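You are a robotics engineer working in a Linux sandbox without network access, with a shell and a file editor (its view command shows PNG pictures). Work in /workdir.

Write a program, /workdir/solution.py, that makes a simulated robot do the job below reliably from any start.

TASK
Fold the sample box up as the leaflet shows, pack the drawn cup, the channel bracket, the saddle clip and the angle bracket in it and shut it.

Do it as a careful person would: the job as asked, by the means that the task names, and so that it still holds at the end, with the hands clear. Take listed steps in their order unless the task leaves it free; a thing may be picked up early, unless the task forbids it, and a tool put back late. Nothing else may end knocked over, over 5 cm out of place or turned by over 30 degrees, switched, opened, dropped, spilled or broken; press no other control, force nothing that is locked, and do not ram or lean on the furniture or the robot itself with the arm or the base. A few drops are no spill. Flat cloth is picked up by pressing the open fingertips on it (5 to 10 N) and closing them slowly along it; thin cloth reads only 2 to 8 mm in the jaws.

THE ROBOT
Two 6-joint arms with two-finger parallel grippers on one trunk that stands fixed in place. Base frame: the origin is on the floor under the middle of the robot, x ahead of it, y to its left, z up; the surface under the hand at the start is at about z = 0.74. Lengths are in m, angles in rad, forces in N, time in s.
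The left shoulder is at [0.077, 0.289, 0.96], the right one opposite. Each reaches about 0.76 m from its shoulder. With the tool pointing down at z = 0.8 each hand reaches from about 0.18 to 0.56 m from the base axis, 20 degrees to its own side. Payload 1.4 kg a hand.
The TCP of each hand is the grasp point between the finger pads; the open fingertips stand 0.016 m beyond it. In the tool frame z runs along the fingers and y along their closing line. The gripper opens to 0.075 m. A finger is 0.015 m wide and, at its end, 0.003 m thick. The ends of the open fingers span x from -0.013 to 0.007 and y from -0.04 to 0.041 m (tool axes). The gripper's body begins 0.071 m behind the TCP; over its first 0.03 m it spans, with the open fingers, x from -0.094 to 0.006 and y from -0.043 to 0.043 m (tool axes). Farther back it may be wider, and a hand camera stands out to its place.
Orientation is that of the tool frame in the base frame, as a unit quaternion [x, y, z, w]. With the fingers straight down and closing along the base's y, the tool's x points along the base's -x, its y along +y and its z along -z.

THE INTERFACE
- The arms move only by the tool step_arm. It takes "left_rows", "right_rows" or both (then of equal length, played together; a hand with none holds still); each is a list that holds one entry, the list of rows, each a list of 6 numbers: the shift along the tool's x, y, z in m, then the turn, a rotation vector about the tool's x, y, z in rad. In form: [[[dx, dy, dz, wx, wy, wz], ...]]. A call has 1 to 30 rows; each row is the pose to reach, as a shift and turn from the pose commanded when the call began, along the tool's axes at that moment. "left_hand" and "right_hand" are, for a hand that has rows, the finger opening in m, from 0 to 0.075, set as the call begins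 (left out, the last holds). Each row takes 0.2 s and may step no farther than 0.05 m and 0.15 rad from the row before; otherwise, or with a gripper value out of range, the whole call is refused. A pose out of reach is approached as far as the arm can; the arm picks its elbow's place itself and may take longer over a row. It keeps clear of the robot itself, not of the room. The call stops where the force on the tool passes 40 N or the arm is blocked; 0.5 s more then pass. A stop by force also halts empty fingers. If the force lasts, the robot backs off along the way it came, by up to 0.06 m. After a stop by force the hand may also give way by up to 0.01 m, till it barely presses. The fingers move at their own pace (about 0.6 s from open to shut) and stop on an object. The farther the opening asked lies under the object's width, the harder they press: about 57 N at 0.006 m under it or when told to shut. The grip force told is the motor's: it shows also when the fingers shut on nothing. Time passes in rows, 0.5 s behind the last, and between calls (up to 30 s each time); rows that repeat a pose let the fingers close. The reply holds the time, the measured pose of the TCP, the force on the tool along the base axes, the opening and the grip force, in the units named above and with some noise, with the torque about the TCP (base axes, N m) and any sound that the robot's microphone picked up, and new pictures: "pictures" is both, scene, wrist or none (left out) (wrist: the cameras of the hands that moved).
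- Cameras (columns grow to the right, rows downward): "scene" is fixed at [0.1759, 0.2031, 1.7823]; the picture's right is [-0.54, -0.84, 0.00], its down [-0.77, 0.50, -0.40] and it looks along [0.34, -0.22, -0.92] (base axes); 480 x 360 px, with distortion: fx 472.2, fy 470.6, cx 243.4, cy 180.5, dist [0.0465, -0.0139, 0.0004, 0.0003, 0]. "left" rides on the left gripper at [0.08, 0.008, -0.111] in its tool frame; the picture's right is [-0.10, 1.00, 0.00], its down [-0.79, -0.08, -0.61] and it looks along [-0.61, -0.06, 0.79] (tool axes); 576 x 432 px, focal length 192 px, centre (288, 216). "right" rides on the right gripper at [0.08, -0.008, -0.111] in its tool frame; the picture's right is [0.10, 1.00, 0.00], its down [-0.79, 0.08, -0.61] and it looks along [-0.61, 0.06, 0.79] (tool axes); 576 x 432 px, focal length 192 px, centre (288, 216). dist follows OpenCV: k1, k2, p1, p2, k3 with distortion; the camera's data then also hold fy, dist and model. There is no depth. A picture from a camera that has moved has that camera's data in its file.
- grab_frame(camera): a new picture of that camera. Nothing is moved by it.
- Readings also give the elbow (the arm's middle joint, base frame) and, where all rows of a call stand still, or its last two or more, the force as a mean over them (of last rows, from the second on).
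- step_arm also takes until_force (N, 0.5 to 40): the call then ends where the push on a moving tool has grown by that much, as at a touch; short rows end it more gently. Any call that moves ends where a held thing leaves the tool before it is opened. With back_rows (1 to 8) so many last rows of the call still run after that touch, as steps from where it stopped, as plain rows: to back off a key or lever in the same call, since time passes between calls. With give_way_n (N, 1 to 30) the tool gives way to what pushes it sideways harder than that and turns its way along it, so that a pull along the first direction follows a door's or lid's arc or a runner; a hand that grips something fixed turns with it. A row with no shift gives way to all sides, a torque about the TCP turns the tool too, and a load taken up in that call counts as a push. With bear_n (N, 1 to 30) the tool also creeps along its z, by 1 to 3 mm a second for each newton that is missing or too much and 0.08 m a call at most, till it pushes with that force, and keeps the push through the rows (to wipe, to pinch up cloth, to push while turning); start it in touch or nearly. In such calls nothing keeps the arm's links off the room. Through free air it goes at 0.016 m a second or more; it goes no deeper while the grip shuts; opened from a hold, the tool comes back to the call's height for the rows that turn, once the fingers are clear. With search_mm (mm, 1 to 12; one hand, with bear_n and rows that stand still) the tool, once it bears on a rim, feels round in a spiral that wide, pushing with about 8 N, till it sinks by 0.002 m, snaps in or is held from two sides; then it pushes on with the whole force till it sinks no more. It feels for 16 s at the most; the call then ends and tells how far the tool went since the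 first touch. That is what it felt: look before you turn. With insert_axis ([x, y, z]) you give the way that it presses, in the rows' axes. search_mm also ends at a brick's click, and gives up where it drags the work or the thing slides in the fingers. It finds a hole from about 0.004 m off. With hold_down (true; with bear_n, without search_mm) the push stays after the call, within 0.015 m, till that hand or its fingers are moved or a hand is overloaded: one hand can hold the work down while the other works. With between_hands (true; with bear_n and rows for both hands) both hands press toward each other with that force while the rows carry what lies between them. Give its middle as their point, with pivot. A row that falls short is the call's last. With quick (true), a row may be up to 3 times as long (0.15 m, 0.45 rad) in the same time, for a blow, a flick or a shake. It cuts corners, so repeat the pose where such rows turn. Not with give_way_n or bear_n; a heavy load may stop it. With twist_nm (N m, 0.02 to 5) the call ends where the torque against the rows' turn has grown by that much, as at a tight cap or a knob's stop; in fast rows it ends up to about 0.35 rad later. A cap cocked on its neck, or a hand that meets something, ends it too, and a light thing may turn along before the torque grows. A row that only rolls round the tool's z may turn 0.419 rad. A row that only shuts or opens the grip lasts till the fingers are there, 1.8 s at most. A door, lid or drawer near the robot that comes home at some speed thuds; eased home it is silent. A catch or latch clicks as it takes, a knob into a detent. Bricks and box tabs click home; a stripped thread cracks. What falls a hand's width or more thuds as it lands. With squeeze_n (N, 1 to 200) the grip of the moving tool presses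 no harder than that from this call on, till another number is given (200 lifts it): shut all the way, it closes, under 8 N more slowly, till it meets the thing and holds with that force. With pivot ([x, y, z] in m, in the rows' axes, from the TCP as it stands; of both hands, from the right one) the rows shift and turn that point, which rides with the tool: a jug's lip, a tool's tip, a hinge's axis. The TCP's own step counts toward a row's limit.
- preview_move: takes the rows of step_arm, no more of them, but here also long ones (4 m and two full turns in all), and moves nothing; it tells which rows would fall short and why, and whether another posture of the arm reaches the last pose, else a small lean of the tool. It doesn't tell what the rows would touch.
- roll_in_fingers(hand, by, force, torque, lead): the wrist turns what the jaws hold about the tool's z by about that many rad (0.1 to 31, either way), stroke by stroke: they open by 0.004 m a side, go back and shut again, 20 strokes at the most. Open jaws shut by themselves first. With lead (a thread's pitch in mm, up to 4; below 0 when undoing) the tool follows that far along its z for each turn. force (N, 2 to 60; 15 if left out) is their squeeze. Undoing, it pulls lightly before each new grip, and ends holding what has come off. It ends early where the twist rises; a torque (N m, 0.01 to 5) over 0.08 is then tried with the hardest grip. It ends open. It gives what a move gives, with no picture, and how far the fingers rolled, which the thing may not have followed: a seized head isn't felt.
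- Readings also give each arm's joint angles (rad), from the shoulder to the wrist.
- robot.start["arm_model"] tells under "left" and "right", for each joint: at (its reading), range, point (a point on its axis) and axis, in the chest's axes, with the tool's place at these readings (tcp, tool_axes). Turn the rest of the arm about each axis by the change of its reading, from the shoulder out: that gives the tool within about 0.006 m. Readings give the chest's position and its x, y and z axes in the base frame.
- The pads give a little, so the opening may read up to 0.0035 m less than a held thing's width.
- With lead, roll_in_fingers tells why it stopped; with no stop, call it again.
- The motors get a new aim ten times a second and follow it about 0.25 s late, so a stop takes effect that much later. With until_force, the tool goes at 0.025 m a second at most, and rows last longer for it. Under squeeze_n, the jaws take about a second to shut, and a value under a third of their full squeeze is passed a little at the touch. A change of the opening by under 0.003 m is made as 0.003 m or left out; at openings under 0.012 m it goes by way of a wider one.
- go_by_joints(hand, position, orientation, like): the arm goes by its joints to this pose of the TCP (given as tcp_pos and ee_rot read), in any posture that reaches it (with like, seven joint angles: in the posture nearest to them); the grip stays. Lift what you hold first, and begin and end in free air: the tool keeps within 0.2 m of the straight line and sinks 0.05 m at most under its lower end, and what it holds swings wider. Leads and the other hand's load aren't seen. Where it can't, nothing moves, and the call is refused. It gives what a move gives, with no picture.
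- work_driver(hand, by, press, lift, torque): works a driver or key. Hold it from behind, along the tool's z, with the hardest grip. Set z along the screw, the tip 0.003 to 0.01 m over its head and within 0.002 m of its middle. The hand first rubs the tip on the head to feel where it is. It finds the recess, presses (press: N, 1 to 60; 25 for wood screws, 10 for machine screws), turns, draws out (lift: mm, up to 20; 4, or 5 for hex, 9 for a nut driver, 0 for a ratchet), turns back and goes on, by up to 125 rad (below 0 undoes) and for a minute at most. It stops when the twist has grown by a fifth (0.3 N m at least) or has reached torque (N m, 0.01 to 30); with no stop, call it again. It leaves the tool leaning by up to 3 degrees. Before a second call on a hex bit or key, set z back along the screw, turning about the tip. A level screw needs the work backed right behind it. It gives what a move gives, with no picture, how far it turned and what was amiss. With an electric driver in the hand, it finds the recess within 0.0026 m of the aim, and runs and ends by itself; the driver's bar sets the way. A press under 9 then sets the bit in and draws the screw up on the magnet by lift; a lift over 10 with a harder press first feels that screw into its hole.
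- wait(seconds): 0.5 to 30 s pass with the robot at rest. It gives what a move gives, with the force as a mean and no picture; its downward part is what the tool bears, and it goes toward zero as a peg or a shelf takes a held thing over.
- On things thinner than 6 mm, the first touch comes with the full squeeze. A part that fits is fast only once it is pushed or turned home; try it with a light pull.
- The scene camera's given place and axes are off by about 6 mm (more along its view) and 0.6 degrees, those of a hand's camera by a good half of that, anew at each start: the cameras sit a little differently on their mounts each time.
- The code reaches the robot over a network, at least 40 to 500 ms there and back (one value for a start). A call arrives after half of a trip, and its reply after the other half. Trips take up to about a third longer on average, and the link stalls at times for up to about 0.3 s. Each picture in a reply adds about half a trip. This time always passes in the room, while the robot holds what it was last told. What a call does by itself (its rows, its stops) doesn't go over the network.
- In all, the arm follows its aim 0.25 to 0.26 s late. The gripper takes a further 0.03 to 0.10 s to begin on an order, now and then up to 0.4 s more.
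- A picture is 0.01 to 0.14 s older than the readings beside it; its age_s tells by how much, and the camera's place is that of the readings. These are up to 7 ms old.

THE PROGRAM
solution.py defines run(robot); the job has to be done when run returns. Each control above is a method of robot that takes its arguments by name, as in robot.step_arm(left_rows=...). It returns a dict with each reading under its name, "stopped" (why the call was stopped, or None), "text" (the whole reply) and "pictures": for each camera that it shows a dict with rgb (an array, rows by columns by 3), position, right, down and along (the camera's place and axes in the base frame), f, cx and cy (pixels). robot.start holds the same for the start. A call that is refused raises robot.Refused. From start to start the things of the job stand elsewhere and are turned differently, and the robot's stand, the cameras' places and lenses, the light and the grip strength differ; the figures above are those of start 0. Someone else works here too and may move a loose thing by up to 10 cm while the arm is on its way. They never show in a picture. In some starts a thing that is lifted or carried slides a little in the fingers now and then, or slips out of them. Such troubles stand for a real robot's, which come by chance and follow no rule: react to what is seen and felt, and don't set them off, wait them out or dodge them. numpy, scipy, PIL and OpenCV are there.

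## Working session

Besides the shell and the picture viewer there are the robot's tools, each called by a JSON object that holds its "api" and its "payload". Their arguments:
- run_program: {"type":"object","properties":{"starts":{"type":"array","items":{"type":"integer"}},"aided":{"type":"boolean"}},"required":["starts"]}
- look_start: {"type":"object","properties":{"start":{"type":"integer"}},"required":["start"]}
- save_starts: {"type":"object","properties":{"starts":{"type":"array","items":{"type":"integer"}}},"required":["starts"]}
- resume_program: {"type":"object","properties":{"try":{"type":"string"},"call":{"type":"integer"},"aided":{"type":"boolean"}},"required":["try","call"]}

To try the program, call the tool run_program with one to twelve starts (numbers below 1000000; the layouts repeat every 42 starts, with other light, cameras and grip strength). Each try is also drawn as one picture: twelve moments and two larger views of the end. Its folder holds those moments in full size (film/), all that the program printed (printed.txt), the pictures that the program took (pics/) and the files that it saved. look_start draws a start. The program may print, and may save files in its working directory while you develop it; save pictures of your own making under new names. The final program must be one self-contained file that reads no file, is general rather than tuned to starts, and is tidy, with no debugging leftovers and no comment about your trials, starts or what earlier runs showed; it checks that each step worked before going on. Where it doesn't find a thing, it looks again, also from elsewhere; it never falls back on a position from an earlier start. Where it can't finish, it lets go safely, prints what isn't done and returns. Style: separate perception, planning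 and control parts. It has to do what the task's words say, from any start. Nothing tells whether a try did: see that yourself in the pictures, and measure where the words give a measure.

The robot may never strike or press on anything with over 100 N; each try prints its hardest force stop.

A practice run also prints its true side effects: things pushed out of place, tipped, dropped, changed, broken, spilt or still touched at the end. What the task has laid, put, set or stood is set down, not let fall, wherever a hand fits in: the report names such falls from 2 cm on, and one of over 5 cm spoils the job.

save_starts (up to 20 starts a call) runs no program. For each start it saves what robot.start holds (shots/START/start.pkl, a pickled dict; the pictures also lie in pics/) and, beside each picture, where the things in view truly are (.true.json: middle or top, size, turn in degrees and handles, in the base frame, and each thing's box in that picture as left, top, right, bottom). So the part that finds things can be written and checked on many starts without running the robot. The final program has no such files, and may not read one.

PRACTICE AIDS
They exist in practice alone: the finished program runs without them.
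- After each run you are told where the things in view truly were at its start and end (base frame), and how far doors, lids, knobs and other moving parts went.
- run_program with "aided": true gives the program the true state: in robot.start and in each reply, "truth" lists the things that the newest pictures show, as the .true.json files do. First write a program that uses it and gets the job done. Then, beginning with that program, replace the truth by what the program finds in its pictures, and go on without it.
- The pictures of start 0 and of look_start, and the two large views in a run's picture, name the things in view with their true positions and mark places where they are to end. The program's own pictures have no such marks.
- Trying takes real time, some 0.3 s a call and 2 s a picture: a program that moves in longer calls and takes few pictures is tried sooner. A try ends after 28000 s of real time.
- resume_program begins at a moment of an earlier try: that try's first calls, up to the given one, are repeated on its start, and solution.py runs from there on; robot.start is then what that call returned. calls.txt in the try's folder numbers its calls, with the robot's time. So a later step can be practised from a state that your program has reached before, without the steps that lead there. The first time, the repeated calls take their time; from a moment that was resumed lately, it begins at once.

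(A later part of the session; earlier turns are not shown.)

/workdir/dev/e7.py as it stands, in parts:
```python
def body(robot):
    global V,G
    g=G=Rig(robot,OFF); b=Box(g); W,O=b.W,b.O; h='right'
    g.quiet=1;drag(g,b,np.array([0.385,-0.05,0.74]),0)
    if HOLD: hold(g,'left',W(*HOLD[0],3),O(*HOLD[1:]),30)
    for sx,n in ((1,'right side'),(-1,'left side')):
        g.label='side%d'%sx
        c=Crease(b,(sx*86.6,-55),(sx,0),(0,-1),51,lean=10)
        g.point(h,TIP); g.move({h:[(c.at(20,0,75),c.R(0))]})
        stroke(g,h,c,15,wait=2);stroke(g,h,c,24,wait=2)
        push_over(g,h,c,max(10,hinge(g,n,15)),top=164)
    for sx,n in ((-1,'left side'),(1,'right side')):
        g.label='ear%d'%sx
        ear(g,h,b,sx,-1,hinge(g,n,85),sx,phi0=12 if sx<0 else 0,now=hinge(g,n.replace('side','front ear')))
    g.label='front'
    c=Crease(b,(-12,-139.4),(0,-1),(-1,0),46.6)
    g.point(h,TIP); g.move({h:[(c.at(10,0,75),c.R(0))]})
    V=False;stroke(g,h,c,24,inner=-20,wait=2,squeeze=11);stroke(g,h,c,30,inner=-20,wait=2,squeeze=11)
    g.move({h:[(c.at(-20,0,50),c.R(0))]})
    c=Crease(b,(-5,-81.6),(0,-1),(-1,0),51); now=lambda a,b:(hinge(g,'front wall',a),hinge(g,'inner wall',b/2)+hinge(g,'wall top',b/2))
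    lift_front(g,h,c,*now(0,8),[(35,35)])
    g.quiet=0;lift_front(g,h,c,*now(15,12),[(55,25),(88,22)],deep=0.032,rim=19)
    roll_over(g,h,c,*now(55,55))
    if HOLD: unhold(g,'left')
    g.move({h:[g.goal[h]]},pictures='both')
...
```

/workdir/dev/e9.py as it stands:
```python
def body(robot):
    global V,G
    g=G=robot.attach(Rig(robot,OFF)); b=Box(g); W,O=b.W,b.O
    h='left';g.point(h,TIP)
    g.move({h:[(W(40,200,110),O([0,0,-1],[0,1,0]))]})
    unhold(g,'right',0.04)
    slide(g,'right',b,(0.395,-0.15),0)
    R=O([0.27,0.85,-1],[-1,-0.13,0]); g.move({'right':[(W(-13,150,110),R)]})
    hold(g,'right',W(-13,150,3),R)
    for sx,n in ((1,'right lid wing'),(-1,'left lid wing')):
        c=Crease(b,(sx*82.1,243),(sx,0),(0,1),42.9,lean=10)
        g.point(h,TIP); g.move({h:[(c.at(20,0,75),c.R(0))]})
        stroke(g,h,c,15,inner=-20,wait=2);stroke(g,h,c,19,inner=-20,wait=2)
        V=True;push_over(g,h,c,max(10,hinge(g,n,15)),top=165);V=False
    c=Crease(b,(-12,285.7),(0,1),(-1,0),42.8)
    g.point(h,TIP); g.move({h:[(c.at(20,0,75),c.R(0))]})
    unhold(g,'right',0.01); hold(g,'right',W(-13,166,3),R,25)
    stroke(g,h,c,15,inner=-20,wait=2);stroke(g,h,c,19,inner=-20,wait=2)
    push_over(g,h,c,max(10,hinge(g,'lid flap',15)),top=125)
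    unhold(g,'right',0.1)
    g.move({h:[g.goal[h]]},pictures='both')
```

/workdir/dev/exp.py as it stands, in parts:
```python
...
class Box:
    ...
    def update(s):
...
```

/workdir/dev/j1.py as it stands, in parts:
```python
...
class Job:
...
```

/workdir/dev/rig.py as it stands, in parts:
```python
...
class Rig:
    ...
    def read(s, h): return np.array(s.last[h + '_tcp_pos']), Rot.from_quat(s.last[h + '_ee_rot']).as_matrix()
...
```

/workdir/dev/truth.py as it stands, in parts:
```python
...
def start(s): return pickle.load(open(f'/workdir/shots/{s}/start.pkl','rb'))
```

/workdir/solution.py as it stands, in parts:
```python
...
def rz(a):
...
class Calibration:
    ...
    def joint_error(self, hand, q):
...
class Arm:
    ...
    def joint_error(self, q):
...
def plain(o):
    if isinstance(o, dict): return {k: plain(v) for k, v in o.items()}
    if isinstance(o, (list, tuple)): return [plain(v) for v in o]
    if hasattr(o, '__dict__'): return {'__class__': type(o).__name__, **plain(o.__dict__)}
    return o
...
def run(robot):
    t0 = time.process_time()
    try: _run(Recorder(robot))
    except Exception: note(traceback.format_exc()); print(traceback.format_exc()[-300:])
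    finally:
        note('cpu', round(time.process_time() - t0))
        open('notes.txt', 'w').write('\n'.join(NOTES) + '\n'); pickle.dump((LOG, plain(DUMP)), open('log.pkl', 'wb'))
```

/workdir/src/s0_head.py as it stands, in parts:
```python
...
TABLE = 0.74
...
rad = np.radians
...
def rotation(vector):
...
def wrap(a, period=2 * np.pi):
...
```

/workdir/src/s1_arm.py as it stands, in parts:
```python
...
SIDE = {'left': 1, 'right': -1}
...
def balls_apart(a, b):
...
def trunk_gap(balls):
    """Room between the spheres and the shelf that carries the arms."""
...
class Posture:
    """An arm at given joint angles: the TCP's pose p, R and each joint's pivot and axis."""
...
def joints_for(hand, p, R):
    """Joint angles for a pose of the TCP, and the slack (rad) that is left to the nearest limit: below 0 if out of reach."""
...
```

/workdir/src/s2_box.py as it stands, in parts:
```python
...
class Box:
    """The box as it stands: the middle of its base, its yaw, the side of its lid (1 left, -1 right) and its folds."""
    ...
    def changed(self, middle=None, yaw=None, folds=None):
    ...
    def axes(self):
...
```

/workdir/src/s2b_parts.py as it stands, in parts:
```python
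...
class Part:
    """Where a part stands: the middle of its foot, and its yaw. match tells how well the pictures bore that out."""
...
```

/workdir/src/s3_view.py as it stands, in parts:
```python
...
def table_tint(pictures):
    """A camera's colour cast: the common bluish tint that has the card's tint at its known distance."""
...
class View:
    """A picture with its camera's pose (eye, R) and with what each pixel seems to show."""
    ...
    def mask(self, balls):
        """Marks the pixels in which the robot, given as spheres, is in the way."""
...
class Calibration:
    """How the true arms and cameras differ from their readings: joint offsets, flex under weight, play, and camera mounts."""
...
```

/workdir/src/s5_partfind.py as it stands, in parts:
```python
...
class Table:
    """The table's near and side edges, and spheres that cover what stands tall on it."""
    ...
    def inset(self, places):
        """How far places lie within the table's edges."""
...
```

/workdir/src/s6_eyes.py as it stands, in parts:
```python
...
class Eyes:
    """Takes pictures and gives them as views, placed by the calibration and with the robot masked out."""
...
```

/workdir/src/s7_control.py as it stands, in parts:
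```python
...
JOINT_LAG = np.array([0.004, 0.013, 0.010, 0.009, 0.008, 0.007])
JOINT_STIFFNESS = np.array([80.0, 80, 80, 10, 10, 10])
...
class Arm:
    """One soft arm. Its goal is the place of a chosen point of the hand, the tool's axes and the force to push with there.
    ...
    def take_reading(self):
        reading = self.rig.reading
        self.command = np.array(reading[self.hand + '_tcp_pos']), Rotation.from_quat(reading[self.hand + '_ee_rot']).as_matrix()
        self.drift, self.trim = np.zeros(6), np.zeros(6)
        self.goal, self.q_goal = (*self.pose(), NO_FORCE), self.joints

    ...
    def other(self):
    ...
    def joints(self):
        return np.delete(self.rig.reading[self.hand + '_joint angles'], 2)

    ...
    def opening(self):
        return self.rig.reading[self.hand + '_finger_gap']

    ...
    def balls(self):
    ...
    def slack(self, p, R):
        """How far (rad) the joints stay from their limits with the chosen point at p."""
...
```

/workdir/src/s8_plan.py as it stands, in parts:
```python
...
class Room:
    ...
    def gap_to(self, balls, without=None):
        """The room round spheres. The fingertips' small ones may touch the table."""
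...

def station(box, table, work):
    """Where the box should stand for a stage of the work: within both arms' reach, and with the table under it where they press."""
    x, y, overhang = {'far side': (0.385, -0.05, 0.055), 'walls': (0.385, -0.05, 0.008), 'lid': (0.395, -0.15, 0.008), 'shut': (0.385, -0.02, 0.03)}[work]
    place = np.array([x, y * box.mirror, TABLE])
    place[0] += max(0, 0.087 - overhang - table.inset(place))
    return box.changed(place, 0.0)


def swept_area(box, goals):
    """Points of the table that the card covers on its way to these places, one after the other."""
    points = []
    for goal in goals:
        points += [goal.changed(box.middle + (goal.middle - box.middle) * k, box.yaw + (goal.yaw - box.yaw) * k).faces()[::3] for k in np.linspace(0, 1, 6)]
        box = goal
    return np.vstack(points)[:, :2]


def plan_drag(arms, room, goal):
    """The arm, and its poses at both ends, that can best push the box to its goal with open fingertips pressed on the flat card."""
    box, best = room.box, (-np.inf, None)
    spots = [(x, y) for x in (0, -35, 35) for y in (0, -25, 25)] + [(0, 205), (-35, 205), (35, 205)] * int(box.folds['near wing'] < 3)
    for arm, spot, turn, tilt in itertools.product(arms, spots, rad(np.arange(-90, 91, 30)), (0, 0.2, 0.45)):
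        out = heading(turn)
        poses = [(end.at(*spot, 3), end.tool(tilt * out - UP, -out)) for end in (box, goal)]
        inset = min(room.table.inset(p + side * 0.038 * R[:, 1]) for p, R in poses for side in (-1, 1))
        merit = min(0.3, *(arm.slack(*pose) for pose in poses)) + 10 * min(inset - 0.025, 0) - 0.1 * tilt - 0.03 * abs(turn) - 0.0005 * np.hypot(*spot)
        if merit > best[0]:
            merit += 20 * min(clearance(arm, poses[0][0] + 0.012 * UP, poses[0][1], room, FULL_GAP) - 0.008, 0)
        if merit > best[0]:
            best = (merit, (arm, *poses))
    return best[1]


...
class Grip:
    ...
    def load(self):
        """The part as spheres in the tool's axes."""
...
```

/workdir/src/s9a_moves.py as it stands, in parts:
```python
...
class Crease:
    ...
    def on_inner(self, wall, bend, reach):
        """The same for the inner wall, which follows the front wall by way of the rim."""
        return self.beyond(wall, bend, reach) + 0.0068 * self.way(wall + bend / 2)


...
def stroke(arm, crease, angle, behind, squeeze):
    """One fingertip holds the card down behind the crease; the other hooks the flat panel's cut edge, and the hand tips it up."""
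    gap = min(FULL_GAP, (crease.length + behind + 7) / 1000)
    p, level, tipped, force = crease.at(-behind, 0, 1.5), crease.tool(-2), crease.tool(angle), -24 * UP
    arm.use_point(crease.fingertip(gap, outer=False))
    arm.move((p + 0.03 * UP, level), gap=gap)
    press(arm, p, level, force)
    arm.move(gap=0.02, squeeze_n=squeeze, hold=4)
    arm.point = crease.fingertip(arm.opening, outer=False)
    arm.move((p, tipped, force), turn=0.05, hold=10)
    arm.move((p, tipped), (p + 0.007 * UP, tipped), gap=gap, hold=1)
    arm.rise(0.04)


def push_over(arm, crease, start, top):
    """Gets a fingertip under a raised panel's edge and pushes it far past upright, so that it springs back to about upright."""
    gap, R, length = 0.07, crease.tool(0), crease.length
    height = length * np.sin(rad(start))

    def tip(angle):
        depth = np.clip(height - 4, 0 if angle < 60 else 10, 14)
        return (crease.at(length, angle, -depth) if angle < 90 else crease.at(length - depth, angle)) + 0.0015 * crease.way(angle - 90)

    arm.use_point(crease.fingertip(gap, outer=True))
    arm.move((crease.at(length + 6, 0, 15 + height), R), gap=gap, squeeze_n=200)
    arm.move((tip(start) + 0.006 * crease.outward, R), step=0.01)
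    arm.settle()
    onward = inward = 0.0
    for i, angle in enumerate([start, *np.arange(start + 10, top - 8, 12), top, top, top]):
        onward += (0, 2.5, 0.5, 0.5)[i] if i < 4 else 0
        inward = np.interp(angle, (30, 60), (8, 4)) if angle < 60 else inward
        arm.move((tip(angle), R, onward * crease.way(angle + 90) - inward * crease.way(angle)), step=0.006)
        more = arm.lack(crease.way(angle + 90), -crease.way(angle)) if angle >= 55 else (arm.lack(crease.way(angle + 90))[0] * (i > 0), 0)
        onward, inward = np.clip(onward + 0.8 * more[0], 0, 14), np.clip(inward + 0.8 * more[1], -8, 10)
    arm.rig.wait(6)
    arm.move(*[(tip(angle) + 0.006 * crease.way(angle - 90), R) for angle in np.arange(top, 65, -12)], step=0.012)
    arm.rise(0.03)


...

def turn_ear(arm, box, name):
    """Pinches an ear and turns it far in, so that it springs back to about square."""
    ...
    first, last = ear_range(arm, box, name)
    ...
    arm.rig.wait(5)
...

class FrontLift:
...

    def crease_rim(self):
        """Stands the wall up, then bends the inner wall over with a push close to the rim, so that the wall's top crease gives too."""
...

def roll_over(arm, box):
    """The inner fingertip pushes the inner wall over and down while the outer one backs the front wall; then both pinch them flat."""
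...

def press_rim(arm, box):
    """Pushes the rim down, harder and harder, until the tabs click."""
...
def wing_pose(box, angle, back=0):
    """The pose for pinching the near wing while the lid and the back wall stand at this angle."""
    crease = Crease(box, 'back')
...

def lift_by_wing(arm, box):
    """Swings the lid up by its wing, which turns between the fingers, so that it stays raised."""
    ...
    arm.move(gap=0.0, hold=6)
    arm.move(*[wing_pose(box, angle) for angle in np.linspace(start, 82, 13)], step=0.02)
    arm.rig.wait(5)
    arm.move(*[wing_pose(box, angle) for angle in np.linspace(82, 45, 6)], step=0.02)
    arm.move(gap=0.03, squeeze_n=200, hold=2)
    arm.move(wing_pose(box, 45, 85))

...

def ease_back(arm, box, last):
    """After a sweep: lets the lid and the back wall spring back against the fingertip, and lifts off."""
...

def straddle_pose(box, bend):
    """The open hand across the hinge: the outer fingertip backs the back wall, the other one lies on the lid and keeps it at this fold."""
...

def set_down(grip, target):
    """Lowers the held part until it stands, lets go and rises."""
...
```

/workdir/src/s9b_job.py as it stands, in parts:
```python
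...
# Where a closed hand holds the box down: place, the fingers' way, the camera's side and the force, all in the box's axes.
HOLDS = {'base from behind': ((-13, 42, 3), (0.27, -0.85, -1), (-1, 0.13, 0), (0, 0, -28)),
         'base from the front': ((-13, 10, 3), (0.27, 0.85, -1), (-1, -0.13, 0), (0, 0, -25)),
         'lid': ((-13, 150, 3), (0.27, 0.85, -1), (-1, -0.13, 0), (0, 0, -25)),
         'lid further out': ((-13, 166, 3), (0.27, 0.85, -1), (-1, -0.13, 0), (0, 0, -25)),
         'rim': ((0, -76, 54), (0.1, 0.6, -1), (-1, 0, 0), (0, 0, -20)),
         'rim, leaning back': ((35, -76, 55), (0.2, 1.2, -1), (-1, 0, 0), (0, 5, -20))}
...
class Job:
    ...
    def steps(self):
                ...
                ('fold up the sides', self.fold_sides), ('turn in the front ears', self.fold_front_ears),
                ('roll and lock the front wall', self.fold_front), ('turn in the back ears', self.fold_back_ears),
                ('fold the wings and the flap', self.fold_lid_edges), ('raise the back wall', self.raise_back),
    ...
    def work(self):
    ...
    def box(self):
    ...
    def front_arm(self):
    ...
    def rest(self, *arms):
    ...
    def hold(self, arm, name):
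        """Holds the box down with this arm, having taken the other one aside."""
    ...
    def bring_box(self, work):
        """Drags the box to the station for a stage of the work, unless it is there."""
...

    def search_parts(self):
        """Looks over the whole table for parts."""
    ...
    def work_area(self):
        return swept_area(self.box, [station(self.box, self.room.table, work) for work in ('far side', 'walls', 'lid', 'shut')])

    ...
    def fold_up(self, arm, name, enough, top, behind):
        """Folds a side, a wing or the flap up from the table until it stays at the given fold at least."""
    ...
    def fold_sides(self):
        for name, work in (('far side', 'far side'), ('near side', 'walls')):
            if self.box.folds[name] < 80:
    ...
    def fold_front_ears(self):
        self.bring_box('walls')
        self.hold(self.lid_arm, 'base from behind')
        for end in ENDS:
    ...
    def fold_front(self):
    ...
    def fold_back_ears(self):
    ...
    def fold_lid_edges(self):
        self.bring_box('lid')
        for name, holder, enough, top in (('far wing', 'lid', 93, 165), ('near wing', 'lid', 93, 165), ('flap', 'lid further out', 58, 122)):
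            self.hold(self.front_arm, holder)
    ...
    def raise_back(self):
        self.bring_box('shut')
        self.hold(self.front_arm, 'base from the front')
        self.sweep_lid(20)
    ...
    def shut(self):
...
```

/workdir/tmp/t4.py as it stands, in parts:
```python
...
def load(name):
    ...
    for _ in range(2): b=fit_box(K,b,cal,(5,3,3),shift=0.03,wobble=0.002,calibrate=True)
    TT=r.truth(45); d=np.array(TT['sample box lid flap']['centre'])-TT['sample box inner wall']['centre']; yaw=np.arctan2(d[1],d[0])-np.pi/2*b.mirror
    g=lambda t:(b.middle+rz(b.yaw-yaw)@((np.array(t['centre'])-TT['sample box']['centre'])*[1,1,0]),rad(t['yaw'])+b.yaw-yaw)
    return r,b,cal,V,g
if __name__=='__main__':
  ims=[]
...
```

```bash
cd /workdir; cat > tmp/lay2.py <<'E'
exec(open('dev/off.py').read()); import json
out={}
for s in range(42):
    st=pickle.load(open(f'shots/{s}/start.pkl','rb')); T={}
    for f in glob.glob(f'shots/{s}/pics/*.true.json'):
        d=json.load(open(f))
        for t in (d if isinstance(d,list) else d.get('things',d)): T[t['name']]=t
    V=[]
    for c,shot in st['pictures'].items():
        q=np.delete(st[c+'_joint angles'],2) if c in SIDE else None
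        v=View(c,shot,table_tint([shot['rgb']]),q,np.zeros(6))
        v.mask(np.vstack([Posture(h,np.delete(st[h+'_joint angles'],2)).balls(0.075)[:-6 if h==c else None] for h in SIDE])); V.append(v)
    b=T['sample box']; yaw=rad(b['yaw']); box=Box(b['centre'],yaw,1) if np.cos(yaw)>0 else Box(b['centre'],wrap(yaw+np.pi),-1)
    tb=Table(V,box)
    out[s]=dict(box=(box.middle,box.yaw,box.mirror),table=tb.__dict__,parts={n:(T[n]['centre'],T[n]['yaw']) for n in SHAPES},start={k:v for k,v in st.items() if k!='pictures'})
    print(s,f"{tb.limits[0]:.2f}/{np.degrees(np.arctan2(tb.normals[0,1],tb.normals[0,0])):.0f}/{tb.tall[:,0].min():.2f}",end='  ')
pickle.dump(out,open('tmp/layouts.pkl','wb'))
E
python3 tmp/lay2.py
cat > dev/dry2.py <<'E'
"""dry run of the job with perfect kinematics and scripted card"""
import glob,pickle,sys,time,traceback
for f in sorted(glob.glob('/workdir/src/s*.py')): exec(open(f).read())
np.set_printoptions(precision=2,suppress=True,linewidth=190)
L=pickle.load(open('/workdir/tmp/layouts.pkl','rb'))
Calibration.FLEX*=0; Calibration.PLAY*=0; JOINT_LAG*=0; JOINT_STIFFNESS*=1e4
class Stub:
    class Refused(Exception): pass
    def __init__(s,st): s.start=dict(st,pictures={}); s.r=dict(s.start,stopped=None); s.t=0; s.calls=0; s.looks=0; s.width=0
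    def step_arm(s,**k):
        s.calls+=1
        for h in SIDE:
            if h+'_rows' in k:
                d=np.array(k[h+'_rows'][0][-1]); p=np.array(s.r[h+'_tcp_pos']); R=Rotation.from_quat(s.r[h+'_ee_rot']).as_matrix(); p,R=p+R@d[:3],R@rotation(d[3:]); n=len(k[h+'_rows'][0])
                s.r[h+'_tcp_pos'],s.r[h+'_ee_rot'],s.r[h+'_joint angles']=p,Rotation.from_matrix(R).as_quat(),np.insert(joints_for(h,p,R)[0],2,0)
            if h+'_hand' in k: s.r[h+'_finger_gap']=max(k[h+'_hand'],s.width) if k[h+'_hand']!=0.02 or k.get('squeeze_n') is None else s.r[h+'_finger_gap']-0.007
        s.t+=0.2*n+0.7; return dict(s.r)
    def wait(s,seconds): s.t+=seconds; return dict(s.r)
    def go_by_joints(s,**k): return dict(s.r)
LABEL=['']; WORST={}
def worst(key,v):
    k=(LABEL[0],key); WORST[k]=min(WORST.get(k,9),v)
_aim=Arm.aim
def aim(s,p,R,F):
    worst('slack',s.slack(p,R)); out=_aim(s,p,R,F); b=Posture(s.hand,s.q_goal).balls(s.opening)
    worst('arms',balls_apart(b,Posture(s.other.hand,s.other.q_goal).balls(s.other.opening))); worst('trunk',trunk_gap(b))
    if J.room.table is not None:
        worst('tall',balls_apart(b,J.room.table.tall))
        if LABEL[0].endswith('travel'): worst('room',J.room.gap_to(b))
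    return out
Arm.aim=aim
def setf(**k): J.room.box=J.box.changed(folds={n.replace('_',' '):v for n,v in k.items()})
CUR=['']
def script(name,after=None,obj=None):
    f=getattr(obj,name) if obj else globals()[name]
    def g(*a,**k):
        old=LABEL[0]; LABEL[0]=STEP[0]+':'+CUR[0]+':'+name; r=f(*a,**k); LABEL[0]=old
        if after: after(*a)
        return r
    setattr(obj,name,g) if obj else globals().__setitem__(name,g)
STEP=['']
_fu=Job.fold_up
def fu(s,arm,name,*a): CUR[0]=name; _fu(s,arm,name,*a); CUR[0]=''
Job.fold_up=fu
script('stroke',lambda *a:setf(**{CUR[0]:14}) if CUR[0] else setf(inner=12))
script('push_over',lambda *a:setf(**{CUR[0]:{'flap':69}.get(CUR[0],100 if 'wing' in CUR[0] else 88)}))
script('turn_ear',lambda a,b,n:setf(**{n:88}))
script('begin',lambda *a:setf(front=15,rim=8,inner=8),FrontLift); script('crease_rim',lambda *a:setf(front=52,rim=40,inner=8),FrontLift)
script('roll_over',lambda *a:setf(front=89,rim=76,inner=103)); script('press_rim',lambda *a:setattr(J.rig,'clicks',9))
script('ease_back',lambda *a:setf(back=45,lid=10))
for n in ('drag','lift_by_wing','sweep','straddle','tuck_in','set_down'): script(n)
script('travel',None,Job); script('hold',None,Job)
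_take=take
def take(g): J.rig.robot.width=g.width; CARR.append(f"{g.part.name[:3]}{g.arm.hand[0]}{np.degrees(np.arccos(-g.axes[2,2])):.0f}/{np.degrees(wrap(g.part.yaw-J.room.parts[g.part.name].yaw)):.0f}"); r=_take(g); J.rig.robot.width=0; return r
script('take')
def look(s,arm,*a): s.rig.robot.looks+=1
Job.look=look; Eyes.view=lambda s,c:setattr(s.rig.robot,'looks',s.rig.robot.looks+1); Job.note_parts=lambda s,v,near=None:set(s.room.parts)
def dry(s,only=None,verbose=False):
    global J,CARR
    l=L[s]; WORST.clear(); CARR=[]; J=Job(Stub(l['start'])); t0=time.time()
    def survey():
        J.rest(*sorted(J.arms,key=lambda arm:-SIDE[arm.hand]*arm.goal[0][1])); J.room.box=Box(*l['box']); t=Table.__new__(Table); t.__dict__=l['table']; J.room.table=t
        J.room.parts={n:Part(n,[*c[:2],TABLE],rad(y)) for n,(c,y) in l['parts'].items()}
    J.survey=survey
    for title,step in J.steps()[:only]:
        STEP[0]=title.split()[-1]
        try: step()
        except Trouble as e: print('  TROUBLE',title,e); break
    r=J.rig.robot; print(s,f"edge {J.room.table.limits[0]:.2f} t{r.t:.0f} calls {r.calls} looks {r.looks} cpu {time.time()-t0:.0f}",*CARR)
    lim=dict(slack=0.0,arms=0.025,trunk=0.01,tall=0.01,room=0.0)
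    bad=[f"{k[0]} {k[1]} {v:.3f}" for k,v in WORST.items() if v<lim[k[1]]]
    if bad: print('    ','; '.join(bad))
if __name__=='__main__':
    only=int(sys.argv[1])
    for s in (map(int,sys.argv[2:]) if sys.argv[2:] else range(42)): dry(s,only)
E
python3 dev/dry2.py 10 40
```

```text
0 0.25/1/0.66  1 0.19/0/0.58  2 0.20/0/0.66  3 0.19/2/0.61  4 0.24/-1/0.61  5 0.23/0/0.66  6 0.30/-2/0.69  7 0.19/3/0.63  8 0.24/1/0.66  9 0.24/-1/0.58  10 0.24/-0/0.63  11 0.16/-0/0.56  12 0.24/0/0.68  13 0.28/0/0.72  14 0.23/-4/0.71  15 0.20/-2/0.53  16 0.28/-1/0.76  17 0.23/-3/0.68  18 0.28/-0/0.64  19 0.20/3/0.63  20 0.24/-2/0.71  21 0.15/-2/0.50  22 0.24/-1/0.72  23 0.24/-1/0.72  24 0.33/-0/0.72  25 0.27/4/0.72  26 0.33/0/0.77  27 0.19/-0/0.55  28 0.20/1/0.63  29 0.19/0/0.61  30 0.21/0/0.60  31 0.20/2/0.66  32 0.24/2/0.69  33 0.22/-2/0.64  34 0.24/1/0.68  35 0.24/0/0.61  36 0.32/-1/0.72  37 0.24/-0/0.69  38 0.29/2/0.69  39 0.28/0/0.72  40 0.23/-1/0.64  41 0.29/-1/0.69  40 edge 0.23 t903 calls 447 looks 62 cpu 20 char0/0 drar0/0 drar0/0 char0/0 sadl0/0 sadl0/0 angl0/0
     parts::travel slack -0.143; wall::travel room -0.004; flap::travel room -0.003; flap:flap:push_over arms 0.022; wall::lift_by_wing arms -0.006; wall::sweep arms 0.023; parts::travel room -0.015; lid::travel room -0.001; lid::tuck_in arms 0.024
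```

```bash
cd /workdir; python3 - <<'E'
p='src/s8_plan.py'; s=open(p).read()
a=s.index('def station('); b=s.index('def swept_area')
s=s[:a]+'''STATIONS = {'far side': (0.385, -0.05, 0.035), 'walls': (0.385, -0.05, 0.079), 'lid': (0.395, -0.15, 0.079), 'shut': (0.385, -0.02, 0.06)}


def station(box, table, work):
    """Where the box should stand for a stage of the work: in both arms' reach, off the leaflet, with table under what they press on."""
    x, y, support = STATIONS[work]
    goal = box.changed((x, y * box.mirror), 0.0)
    while goal.gap_to(table.tall) < 0.03 and goal.middle[0] > x - 0.09:
        goal = goal.changed(goal.middle - (0.005, 0, 0))
    return goal.changed(goal.middle + (max(0, support - table.inset(goal.middle)), 0, 0))


'''+s[b:]
open(p,'w').write(s)
p='src/s9b_job.py'; s=open(p).read()
s=s.replace("'base from the front': ((-13, 10, 3), (0.27, 0.85, -1), (-1, -0.13, 0), (0, 0, -25))","'base from the front': ((35, 5, 3), (0.1, 0.9, -1), (-1, -0.13, 0), (0, 0, -25))")
open(p,'w').write(s)
E
cat > tmp/t7.py <<'E'
__name__='x'; exec(open('dev/dry2.py').read())
def at(x,y,m,folds):
    global J
    l=L[40]; J=Job(Stub(l['start'])); J.rest(*J.arms); J.room.box=Box((x,y*m),0,m).changed(folds=folds); t=Table.__new__(Table); t.__dict__=dict(L[26]['table']); J.room.table=t; J.bring_box=lambda w:None; WORST.clear()
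def rep():
    W={k:v for k,v in WORST.items() if 'travel' not in k[0]}
    return ' '.join(f"{min(v for k,v in W.items() if k[1]==key):6.3f}" for key in ('slack','arms','trunk'))+' '+min((v,k[0]) for k,v in W.items() if k[1]=='slack')[1][-14:].ljust(14)
S={'far side':88,'near side':88}; E={**S,'far front ear':88,'near front ear':88}; F={**E,'front':90,'rim':90,'inner':90}; B={**F,'far back ear':88,'near back ear':88}; W={**B,'far wing':100,'near wing':100,'flap':69}
def far(): J.hold(J.lid_arm,'base from behind'); J.fold_up(J.front_arm,'far side',84,162,16)
def lid1(n): 
    J.hold(J.front_arm,'lid'); J.fold_up(J.lid_arm,n,50,162,20)
route=lambda arm,p,R,*a:[(p,R)]
for name,folds,f,ys in (('far',{},far,(-0.05,-0.1)),('near',{'far side':88},lambda:J.fold_sides(),(-0.05,)),('ears',S,lambda:J.fold_front_ears(),(-0.05,)),('front',E,lambda:J.fold_front(),(-0.05,)),('back ears',F,lambda:J.fold_back_ears(),(-0.05,0)),
   ('fwing',B,lambda:lid1('far wing'),(-0.15,-0.1)),('nwing',B,lambda:lid1('near wing'),(-0.15,)),('flap',B,lambda:lid1('flap'),(-0.15,)),('raise',W,lambda:J.raise_back(),(-0.02,)),('shut',{**W,'back':45,'lid':10},lambda:J.shut(),(-0.02,))):
  for y in ys:
    o=f'{name:9s}{y:5.2f}'
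    for x in (0.32,0.35,0.385,0.41,0.435):
        at(x,y,1,folds)
        try: f(); o+=' |'+rep()
        except Trouble as e: o+=' |'+str(e)
    print(o)
E
python3 tmp/t7.py
```

```text
far      -0.05 | 0.686  0.032  0.009 ::hold         | 0.617  0.032  0.039 ar side:stroke | 0.468  0.032  0.074 ar side:stroke | 0.241  0.032  0.099 ar side:stroke |-0.002  0.032  0.124 ar side:stroke
far      -0.10 | 0.734  0.032  0.009 ar side:stroke | 0.657  0.032  0.039 ar side:stroke | 0.549  0.032  0.074 ar side:stroke | 0.412  0.032  0.099 ar side:stroke | 0.176  0.032  0.124 ar side:stroke
near     -0.05 | 0.577  0.032 -0.015 ar side:stroke | 0.657  0.032  0.013 ar side:stroke | 0.689  0.032  0.048 ar side:stroke | 0.636  0.032  0.073 ar side:stroke | 0.578  0.032  0.098 ar side:stroke
ears     -0.05 | 0.050  0.028 -0.013 ::turn_ear     | 0.043  0.028  0.013 ::turn_ear     | 0.069  0.028  0.047 ::turn_ear     | 0.105  0.028  0.072 ::turn_ear     | 0.120  0.028  0.097 ::turn_ear    
front    -0.05 | 0.592  0.054  0.009 ::stroke       | 0.554  0.054  0.039 ::stroke       | 0.497  0.054  0.074 ::stroke       | 0.446  0.054  0.099 ::stroke       | 0.385  0.054  0.124 ::stroke      
back ears-0.05 | 0.021  0.028 -0.013 ::turn_ear     | 0.023  0.028  0.013 ::turn_ear     | 0.026  0.028  0.047 ::turn_ear     |-0.140  0.028  0.072 ::turn_ear     |the far back ear is out of reach
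back ears 0.00 | 0.012  0.028 -0.013 ::turn_ear     | 0.014  0.028  0.013 ::turn_ear     | 0.014  0.028  0.047 ::turn_ear     | 0.022  0.028  0.072 ::turn_ear     |-0.140  0.028  0.097 ::turn_ear    
fwing    -0.15 | 0.667  0.028  0.009 ::hold         | 0.626  0.028  0.039 ar wing:stroke | 0.498  0.028  0.074 ar wing:stroke | 0.276  0.028  0.099 ar wing:stroke | 0.052  0.028  0.124 ar wing:stroke
fwing    -0.10 | 0.745  0.028  0.009 ar wing:stroke | 0.670  0.028  0.039 ar wing:stroke | 0.565  0.028  0.074 ar wing:stroke | 0.459  0.028  0.099 ar wing:stroke | 0.227  0.028  0.124 ar wing:stroke
nwing    -0.15 | 0.645  0.026 -0.007 ar wing:stroke | 0.727  0.026  0.023 ar wing:stroke | 0.664  0.026  0.058 ar wing:stroke | 0.608  0.026  0.083 ar wing:stroke | 0.547  0.026  0.108 ar wing:stroke
flap     -0.15 | 0.629  0.025  0.009 :flap:stroke   | 0.586  0.025  0.039 :flap:stroke   | 0.523  0.025  0.074 :flap:stroke   | 0.468  0.025  0.099 :flap:stroke   | 0.401  0.025  0.124 :flap:stroke  
raise    -0.02 | 0.213  0.016  0.033 ::lift_by_wing | 0.204  0.012  0.054 ::lift_by_wing | 0.174  0.008  0.084 ::lift_by_wing | 0.135  0.007  0.108 ::lift_by_wing | 0.086  0.006  0.131 ::lift_by_wing
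shut     -0.02 | 0.461  0.024  0.014 ::sweep        | 0.424  0.024  0.042 ::sweep        | 0.346  0.024  0.076 ::sweep        | 0.191  0.024  0.100 ::sweep        | 0.029  0.024  0.125 ::sweep       
```

```bash
cd /workdir; python3 - <<'E'
p='src/s8_plan.py'; s=open(p).read()
a=s.index('STATIONS ='); b=s.index('def swept_area')
s=s[:a]+'''# For each stage: the best x and y of the base's middle, the least x, the table needed before that middle, and how y gives way with x.
STATIONS = {'far side': (0.385, -0.05, 0.32, 0.079, -1.0), 'walls': (0.385, -0.05, 0.355, 0.079, -1.0), 'back ears': (0.385, -0.05, 0.355, 0.05, 2.5),
            'lid': (0.385, -0.13, 0.345, 0.079, 0.5), 'shut': (0.385, -0.02, 0.35, 0.055, 0.0)}


def station(box, table, work):
    """Where the box should stand for a stage of the work: in both arms' reach, off the leaflet, with table under what they press on."""
    x, y, least, support, slant = STATIONS[work]
    goal = box.changed((x, y * box.mirror), 0.0)
    while goal.gap_to(table.tall) < 0.03 and goal.middle[0] > least:
        goal = goal.changed(goal.middle - (0.005, 0, 0))
    return goal.changed(goal.middle + max(0, support - table.inset(goal.middle)) * np.array([1, slant * box.mirror, 0]))


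'''+s[b:]
open(p,'w').write(s)
p='src/s9b_job.py'; s=open(p).read()
s=s.replace("for work in ('far side', 'walls', 'lid', 'shut')","for work in STATIONS")
s=s.replace("""        self.bring_box('walls')
        self.hold(self.front_arm, 'rim')""","""        self.bring_box('back ears')
        self.hold(self.front_arm, 'rim')""")
open(p,'w').write(s)
E
sed -i '/^for name,folds/,$d' tmp/t7.py; cat > tmp/t8.py <<'E'
exec(open('tmp/t7.py').read())
for H in (((35,5,3),(0.1,0.9,-1),(-1,-0.13,0)),((55,5,3),(0.1,0.9,-1),(-1,-0.13,0)),((55,10,3),(0.,1.0,-1),(-1,-0.13,0)),((55,10,3),(-0.1,1.0,-1),(-1,0,0)),((55,15,3),(0.1,1.1,-1),(-1,0,0)),((20,15,3),(0.1,1.1,-1),(-1,0,0))):
    HOLDS['base from the front']=(*H,(0,0,-25)); o=str(H)
    for x in (0.35,0.385,0.41):
        at(x,-0.02,1,W); J.hold(J.front_arm,'base from the front'); g=J.box.gap_to(J.front_arm.balls()); J.raise_back(); o+=' |'+rep()+f'{g:.3f}'
    print(o)
for y in (-0.15,-0.12,-0.09,-0.05):
  o=str(y)
  for n in ('far wing','near wing','flap'):
    at(0.385,y,1,B); lid1(n); o+=' |'+rep()
  print(o)
E
python3 tmp/t8.py
```

```text
((35, 5, 3), (0.1, 0.9, -1), (-1, -0.13, 0)) | 0.204  0.012  0.054 ::lift_by_wing-0.018 | 0.174  0.008  0.084 ::lift_by_wing-0.018 | 0.135  0.007  0.108 ::lift_by_wing-0.018
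((55, 5, 3), (0.1, 0.9, -1), (-1, -0.13, 0)) | 0.204  0.021  0.054 ::lift_by_wing-0.018 | 0.174  0.017  0.084 ::lift_by_wing-0.018 | 0.135  0.014  0.108 ::lift_by_wing-0.018
((55, 10, 3), (0.0, 1.0, -1), (-1, -0.13, 0)) | 0.204  0.028  0.054 ::lift_by_wing-0.018 | 0.174  0.022  0.084 ::lift_by_wing-0.018 | 0.135  0.018  0.108 ::lift_by_wing-0.018
((55, 10, 3), (-0.1, 1.0, -1), (-1, 0, 0)) | 0.204  0.034  0.054 ::lift_by_wing-0.018 | 0.174  0.026  0.084 ::lift_by_wing-0.018 | 0.135  0.023  0.108 ::lift_by_wing-0.018
((55, 15, 3), (0.1, 1.1, -1), (-1, 0, 0)) | 0.204  0.025  0.054 ::lift_by_wing-0.018 | 0.174  0.019  0.084 ::lift_by_wing-0.018 | 0.135  0.017  0.108 ::lift_by_wing-0.018
((20, 15, 3), (0.1, 1.1, -1), (-1, 0, 0)) | 0.204  0.011  0.054 ::lift_by_wing-0.018 | 0.174  0.010  0.084 ::lift_by_wing-0.018 | 0.135  0.009  0.108 ::lift_by_wing-0.018
-0.15 | 0.498  0.028  0.074 ar wing:stroke | 0.664  0.026  0.058 ar wing:stroke | 0.523  0.025  0.074 :flap:stroke  
-0.12 | 0.546  0.028  0.074 ar wing:stroke | 0.674  0.026  0.058 ar wing:stroke | 0.577  0.025  0.074 :flap:stroke  
-0.09 | 0.573  0.028  0.074 ar wing:stroke | 0.667  0.026  0.058 ar wing:stroke | 0.625  0.025  0.074 :flap:stroke  
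-0.05 | 0.595  0.028  0.074 ar wing:stroke | 0.579  0.026  0.058 ar wing:stroke | 0.683  0.025  0.074 :flap:stroke  
```

```bash
cd /workdir; grep -n -i -E "STOP|reach|short|wing|lw=" runs/029_start40/printed.txt | cut -c1-150 | head -12; sed -i 's/np.linspace(start, 82, 13)/np.linspace(start, 72, 12)/; s/np.linspace(82, 45, 6)/np.linspace(72, 40, 6)/; s/wing_pose(box, 45, 85)/wing_pose(box, 40, 85)/' src/s9a_moves.py; cat > tmp/t8.py <<'E'
exec(open('tmp/t7.py').read())
for H in (((35,45,3),(0.1,0.8,-1),(-1,-0.13,0)),((35,35,3),(0.1,0.7,-1),(-1,-0.13,0)),((45,35,3),(0.,0.75,-1),(-1,0,0)),((45,45,3),(0.,0.9,-1),(-1,0,0)),((30,25,3),(0.,0.6,-1),(-1,0,0))):
    HOLDS['base from the front']=(*H,(0,0,-25)); o=str(H)
    for x in (0.35,0.385,0.41):
        at(x,-0.02,1,W); J.hold(J.front_arm,'base from the front'); g=J.box.changed(folds=dict(back=90,lid=20)).gap_to(J.front_arm.balls()); J.raise_back(); o+=' |'+rep()+f'{g:.3f}'
    print(o)
E
python3 tmp/t8.py
```

```text
9:   > stops so far: 1
10:   > stopped in row 12 (right hand): the arm was blocked; the commanded pose is now the measured one
11:STOP stopped in row 12 (right hand): the arm was blocked; the commanded pose is now the measured one
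12:   > stops so far: 1
13:   > stops so far: 1
14:   > stops so far: 1
15:   > stops so far: 1
16:   > stops so far: 1
17:   > stops so far: 1
18:   > stops so far: 1
19:   > stops so far: 1
20:   > stops so far: 1
((35, 45, 3), (0.1, 0.8, -1), (-1, -0.13, 0)) | 0.250  0.000  0.054 ::lift_by_wing-0.011 | 0.232 -0.002  0.084 ::lift_by_wing-0.011 | 0.212 -0.004  0.108 ::lift_by_wing-0.011
((35, 35, 3), (0.1, 0.7, -1), (-1, -0.13, 0)) | 0.250 -0.003  0.054 ::lift_by_wing-0.009 | 0.232 -0.005  0.084 ::lift_by_wing-0.009 | 0.212 -0.006  0.108 ::lift_by_wing-0.009
((45, 35, 3), (0.0, 0.75, -1), (-1, 0, 0)) | 0.250  0.011  0.054 ::lift_by_wing-0.009 | 0.232  0.011  0.084 ::lift_by_wing-0.009 | 0.212  0.011  0.108 ::lift_by_wing-0.009
((45, 45, 3), (0.0, 0.9, -1), (-1, 0, 0)) | 0.250  0.017  0.054 ::lift_by_wing-0.009 | 0.232  0.014  0.084 ::lift_by_wing-0.009 | 0.212  0.012  0.108 ::lift_by_wing-0.009
((30, 25, 3), (0.0, 0.6, -1), (-1, 0, 0)) | 0.250  0.000  0.054 ::lift_by_wing-0.008 | 0.232 -0.001  0.084 ::lift_by_wing-0.008 | 0.212 -0.001  0.108 ::lift_by_wing-0.008
```

```bash
cd /workdir; python3 - <<'E'
import re
p='src/s9b_job.py'; s=open(p).read()
s=re.sub(r"         'base from the front': .*\n","",s)
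s=s.replace("self.hold(self.front_arm, 'base from the front')","self.hold(self.front_arm, 'rim, leaning back')").replace("'base from behind'","'base'")
open(p,'w').write(s)
p='src/s8_plan.py'; s=open(p).read()
s=s.replace("'lid': (0.385, -0.13, 0.345, 0.079, 0.5)","'lid': (0.39, -0.15, 0.345, 0.079, 0.3)")
open(p,'w').write(s)
p='src/s9a_moves.py'; s=open(p).read()
s=s.replace('np.linspace(start, 72, 12)','np.linspace(start, 80, 13)').replace('np.linspace(72, 40, 6)','np.linspace(80, 44, 6)').replace('wing_pose(box, 40, 85)','wing_pose(box, 44, 85)')
open(p,'w').write(s)
E
cat > dev/layer.py <<'E'


# ---------------------------------------------------------------- development layer
import pickle, base64, traceback, time, zlib
np.set_printoptions(precision=3, suppress=True, linewidth=200)
TRUTH, DUMP, NOTES, LOG, COUNT = {}, {}, [], [], {'scene': 0, 'left': 0, 'right': 0}
RESUME = None; CLOCK = [0]; CALL0 = [0]; STOP_AT = None; JOB = [None]
def note(*a):
    NOTES.append(f"[{len(LOG) + CALL0[0]} t{CLOCK[0]:.0f}] " + ' '.join(f'{x:.3g}' if isinstance(x, float) else str(x) for x in a))
_print = print
def print(*a): note('PRINT', *a); _print(*a)
def absorb(r):
    CLOCK[0] = r.get('clock', CLOCK[0])
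    for t in r.get('truth') or []: TRUTH[t['name']] = dict(t, call=len(LOG))
class Recorder:
    def __init__(s, robot): s._r = robot; s.start = robot.start; s.Refused = robot.Refused; absorb(robot.start)
    def __getattr__(s, name):
        f = getattr(s._r, name)
        def call(**kw):
            try: r = f(**kw)
            except s.Refused as e: note('REFUSED', name, str(e)[:200]); raise
            small = {k: v for k, v in r.items() if k != 'pictures'}
            small['pictures'] = {c: {k: v for k, v in p.items() if k != 'rgb'} for c, p in (r.get('pictures') or {}).items()}
            for c in small['pictures']: COUNT[c] += 1; small['pictures'][c]['index'] = COUNT[c]
            if JOB[0]: small['arms'] = {a.hand: (a.goal, a.point, a.joint_error(a.joints)) for a in JOB[0].arms}
            LOG.append((name, kw, small)); absorb(r)
            for l in r['text'].split('\n'):
                if l != 'taken' and (not l.startswith(('left', 'right', 'chest', 'clock', 'stops so', 'truth')) or 'reach' in l or 'short' in l): note('   >', l[:170])
            return r
        return call
_view = Eyes.view
def view(self, camera):
    v = _view(self, camera); v.index = COUNT[camera]; DUMP.setdefault('views', {})[camera, v.index] = (len(LOG), v.joints, self.tints[camera], {h: (a.balls().astype('f4')) for h, a in self.rig.arms.items()}, v.drift); SEEN.append((camera, v.index)); return v
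Eyes.view = view; SEEN = []
def plain(o):
    if isinstance(o, dict): return {k: plain(v) for k, v in o.items() if k not in ('frames', 'shape', 'rig')}
    if isinstance(o, (list, tuple)): return type(o)(plain(v) for v in o)
    if hasattr(o, '__dict__'): return {'__class__': type(o).__name__, **plain(o.__dict__)}
    return o
def true_name(n, mirror):
    n = {'front': 'front wall', 'rim': 'wall top', 'inner': 'inner wall', 'back': 'back wall', 'flap': 'lid flap'}.get(n, n).replace('wing', 'lid wing')
    return 'sample box ' + n.replace('near', 'left' if mirror > 0 else 'right').replace('far', 'right' if mirror > 0 else 'left')
def true_pose():
    T = TRUTH.get('sample box')
    return (np.array(T['centre']), wrap(rad(T['yaw']), np.pi), T['tilt']) if T else None
def gauge():
    return DUMP.get('gauge')
def from_truth(p):
    c, yaw, g = gauge(); return g + rz(yaw) @ ((np.array(p) - c) * [1, 1, 0])
TOLD = {}
_look = Job.look
def look(self, arm, *searches):
    n0 = len(SEEN); before = self.box; t0 = time.process_time(); QUAL.clear()
    try: _look(self, arm, *searches)
    finally:
        b = self.box; loose = {n for r in searches for ns in r for n in ns}; out = []
        for n, a in b.folds.items():
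            t = TRUTH.get(true_name(n, b.mirror), {}); tv = t.get('now') if t.get('call', -99) >= len(LOG) - 3 else None
            if n in loose or abs(a - TOLD.get(n, 0)) > 4 or (tv is not None and abs(tv - a) > 5):
                out.append(''.join(w[0] for w in n.split()) + (n[1] if ' ' not in n else '') + f'={a:.0f}' + (f'({tv:.0f})' if tv is not None else '')); TOLD[n] = a
        e = ''
        if true_pose() and gauge():
            p, yaw, tilt = true_pose(); d = (b.middle - from_truth(p)) * 1000; e = f"err {d[0]:.0f},{d[1]:.0f},{np.degrees(wrap(b.yaw - yaw - gauge()[1], np.pi)):.0f}" + (f' TILT{tilt}' if tilt else '')
        note('look', ','.join(f'{c[0]}{i}' for c, i in SEEN[n0:]), 'q' + '/'.join(f'{q:.2f}:{a:.0f}' for q, a in QUAL), f'at {b.middle[0] * 1000:.0f},{b.middle[1] * 1000:.0f},{np.degrees(b.yaw):.0f}', e, f'w{abs(arm.wobble).max() * 1000:.0f}', *out)
        DUMP.setdefault('looks', []).append((len(LOG), SEEN[n0:], plain(before), searches, plain(b)))
Job.look = look; QUAL = []
_bq = box_quality
def box_quality(*a): r = _bq(*a); QUAL.append(r); return r
_np = Job.note_parts
def note_parts(self, views, near=None):
    r = _np(self, views, near); note('parts', ','.join(f'{v.camera[0]}{v.index}' for v in views), *[part_note(self.room.parts[n]) for n in r])
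    DUMP.setdefault('partlooks', []).append((len(LOG), [(v.camera, v.index) for v in views], near, plain(self.box))); return r
Job.note_parts = note_parts
def part_note(P):
    t = TRUTH.get(P.name); s = f"{P.name[:3]} {P.match:.2f} {P.middle[0] * 1000:.0f},{P.middle[1] * 1000:.0f}"
    if t and gauge(): s += f" ({np.linalg.norm((P.middle - from_truth(t['centre']))[:2]) * 1000:.0f}mm {np.degrees(wrap(P.yaw - rad(t['yaw']) - gauge()[1], P.shape.period)):.0f}d" + (f" TILT{t['tilt']}" if t.get('tilt') else '') + ')'
    return s
_survey = Job.survey
def survey(self):
    _survey(self); b = self.box
    if true_pose(): p, yaw, _ = true_pose(); DUMP['gauge'] = (p, wrap(b.yaw - yaw, np.pi), b.middle)
    DUMP['cal'] = self.calibration.values.copy(); DUMP['table'] = plain(self.room.table); DUMP['box0'] = plain(b)
    note('survey', 'mirror', b.mirror, f'at {b.middle[0] * 1000:.0f},{b.middle[1] * 1000:.0f},{np.degrees(b.yaw):.0f}', 'edge', self.room.table.limits[0], 'leaflet', self.room.table.tall[:, 0].min(), *[part_note(P) for P in self.room.parts.values()])
Job.survey = survey
def traced(name, obj=None):
    f = getattr(obj, name) if obj else globals()[name]
    def g(*a, **k):
        note(name, *[round(x) if isinstance(x, float) else x for x in a if isinstance(x, (int, float, str))], *[f"{x.arm.hand[0]} {x.part.name[:3]} w{x.width * 1000:.0f} tilt{np.degrees(np.arccos(-x.axes[2, 2])):.0f}" for x in a if isinstance(x, Grip)])
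        r = f(*a, **k)
        if name == 'take': note('   took', r, round(a[0].arm.opening * 1000, 1))
        return r
    setattr(obj, name, g) if obj else globals().__setitem__(name, g)
for n in 'drag stroke push_over turn_ear roll_over press_rim lift_by_wing sweep ease_back straddle tuck_in take set_down'.split(): traced(n)
traced('begin', FrontLift); traced('crease_rim', FrontLift); traced('let_go', Job); traced('locate', Job); traced('search_parts', Job)
def state(job):
    return dict(cal=job.calibration.values.copy(), arms={a.hand: plain(a.__dict__) for a in job.arms}, reading={k: v for k, v in job.rig.reading.items() if k not in ('pictures', 'truth')}, clicks=job.rig.clicks,
                tints=dict(job.eyes.tints), room=plain(job.room), holds=dict(job.holds), gauge=gauge())
def restore(job, st):
    job.calibration.values[:] = st['cal']; job.rig.reading = dict(st['reading']); job.rig.clicks = st['clicks']; job.eyes.tints = st['tints']; job.eyes.samples = {}; job.holds = st['holds']; DUMP['gauge'] = st['gauge']
    for a in job.arms: a.__dict__.update(st['arms'][a.hand])
    r = st['room']; b = r['box']; job.room.box = Box(b['middle'], b['yaw'], b['mirror'], b['folds']); t = Table.__new__(Table); t.__dict__.update({k: v for k, v in r['table'].items() if k != '__class__'}); job.room.table = t
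    job.room.parts = {n: Part(n, p['middle'], p['yaw'], p['match']) for n, p in r['parts'].items()}
    DUMP['cal'] = st['cal']; DUMP['table'] = r['table']
class Enough(BaseException): pass
_attempt = Job.attempt
def attempt(self, title, step):
    k = [t for t, _ in self.steps()].index(title)
    if RESUME and k < RESUME[0]: return True
    DUMP.setdefault('states', {})[k] = (len(LOG) + CALL0[0], state(self))
    if k == STOP_AT: raise Enough
    note(f'=== {k}', title); return _attempt(self, title, step)
Job.attempt = attempt
def run(robot):
    global RESUME
    t0 = time.process_time()
    try:
        rec = Recorder(robot)
        if RESUME:
            RESUME = pickle.loads(zlib.decompress(base64.b64decode(RESUME))); CALL0[0] = RESUME[1]; rec.start = {**RESUME[2]['reading'], 'pictures': {}}
        job = JOB[0] = Job(rec)
        if RESUME: restore(job, RESUME[2])
        job.work()
    except Enough: pass
    except Exception: note(traceback.format_exc()); _print(traceback.format_exc()[-300:])
    finally:
        note('cpu', round(time.process_time() - t0))
        open('notes.txt', 'w').write('\n'.join(NOTES) + '\n'); pickle.dump((LOG, plain(DUMP)), open('log.pkl', 'wb'))
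E
cat > mk.sh <<'E'
# mk.sh [stop_step|-] [run step]  : builds the development solution.py, optionally resuming RUN at STEP
cd /workdir; cat src/s*.py dev/layer.py > solution.py
if [ -n "$1" ] && [ "$1" != "-" ]; then echo "STOP_AT = $1" >> solution.py; fi
if [ -n "$2" ]; then python3 - $2 $3 <<'P'
import sys,glob,pickle,zlib,base64
d=sorted(glob.glob(f'/workdir/runs/{sys.argv[1]}*'))[-1]; k=int(sys.argv[2]); n,st=pickle.load(open(d+'/log.pkl','rb'))[1]['states'][k]
open('/workdir/solution.py','a').write('RESUME = %r\n'%base64.b64encode(zlib.compress(pickle.dumps((k,n,st),2))).decode()); print('resume',d.split('/')[-1],'call',n)
P
fi
python3 -c "exec(open('/workdir/solution.py').read())"
E
sh mk.sh; python3 dev/dry2.py 10 21 26 16 13 2>&1 | cut -c1-700
```

```text
21 edge 0.15 t930 calls 460 looks 65 cpu 35 char0/0 drar0/0 drar0/0 char0/0 sadl14/0 sadl0/0 angl0/-15
     parts::travel trunk 0.009; wall::travel room -0.003; flap::travel room -0.003; flap:far wing:stroke tall 0.008; flap:flap:push_over arms 0.022; parts::travel room -0.002; parts::take trunk -0.003; lid::travel room -0.001; lid::tuck_in arms 0.024
  TROUBLE make room a part cannot be moved aside
26 edge 0.33 t73 calls 39 looks 6 cpu 4 angl0/0 char12/0 sadl45/0
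  TROUBLE make room a part cannot be moved aside
16 edge 0.28 t46 calls 25 looks 4 cpu 3 sadl0/0 angl45/0
13 edge 0.28 t941 calls 464 looks 64 cpu 23 sadl0/0 drar0/0 char24/0 drar0/0 char0/0 sadl0/0 sadl0/0 angl0/0
     wall::travel room -0.003; flap::travel room -0.003; flap:flap:push_over arms 0.022; parts::travel room -0.002; lid::travel room -0.001; lid::tuck_in arms 0.024
```

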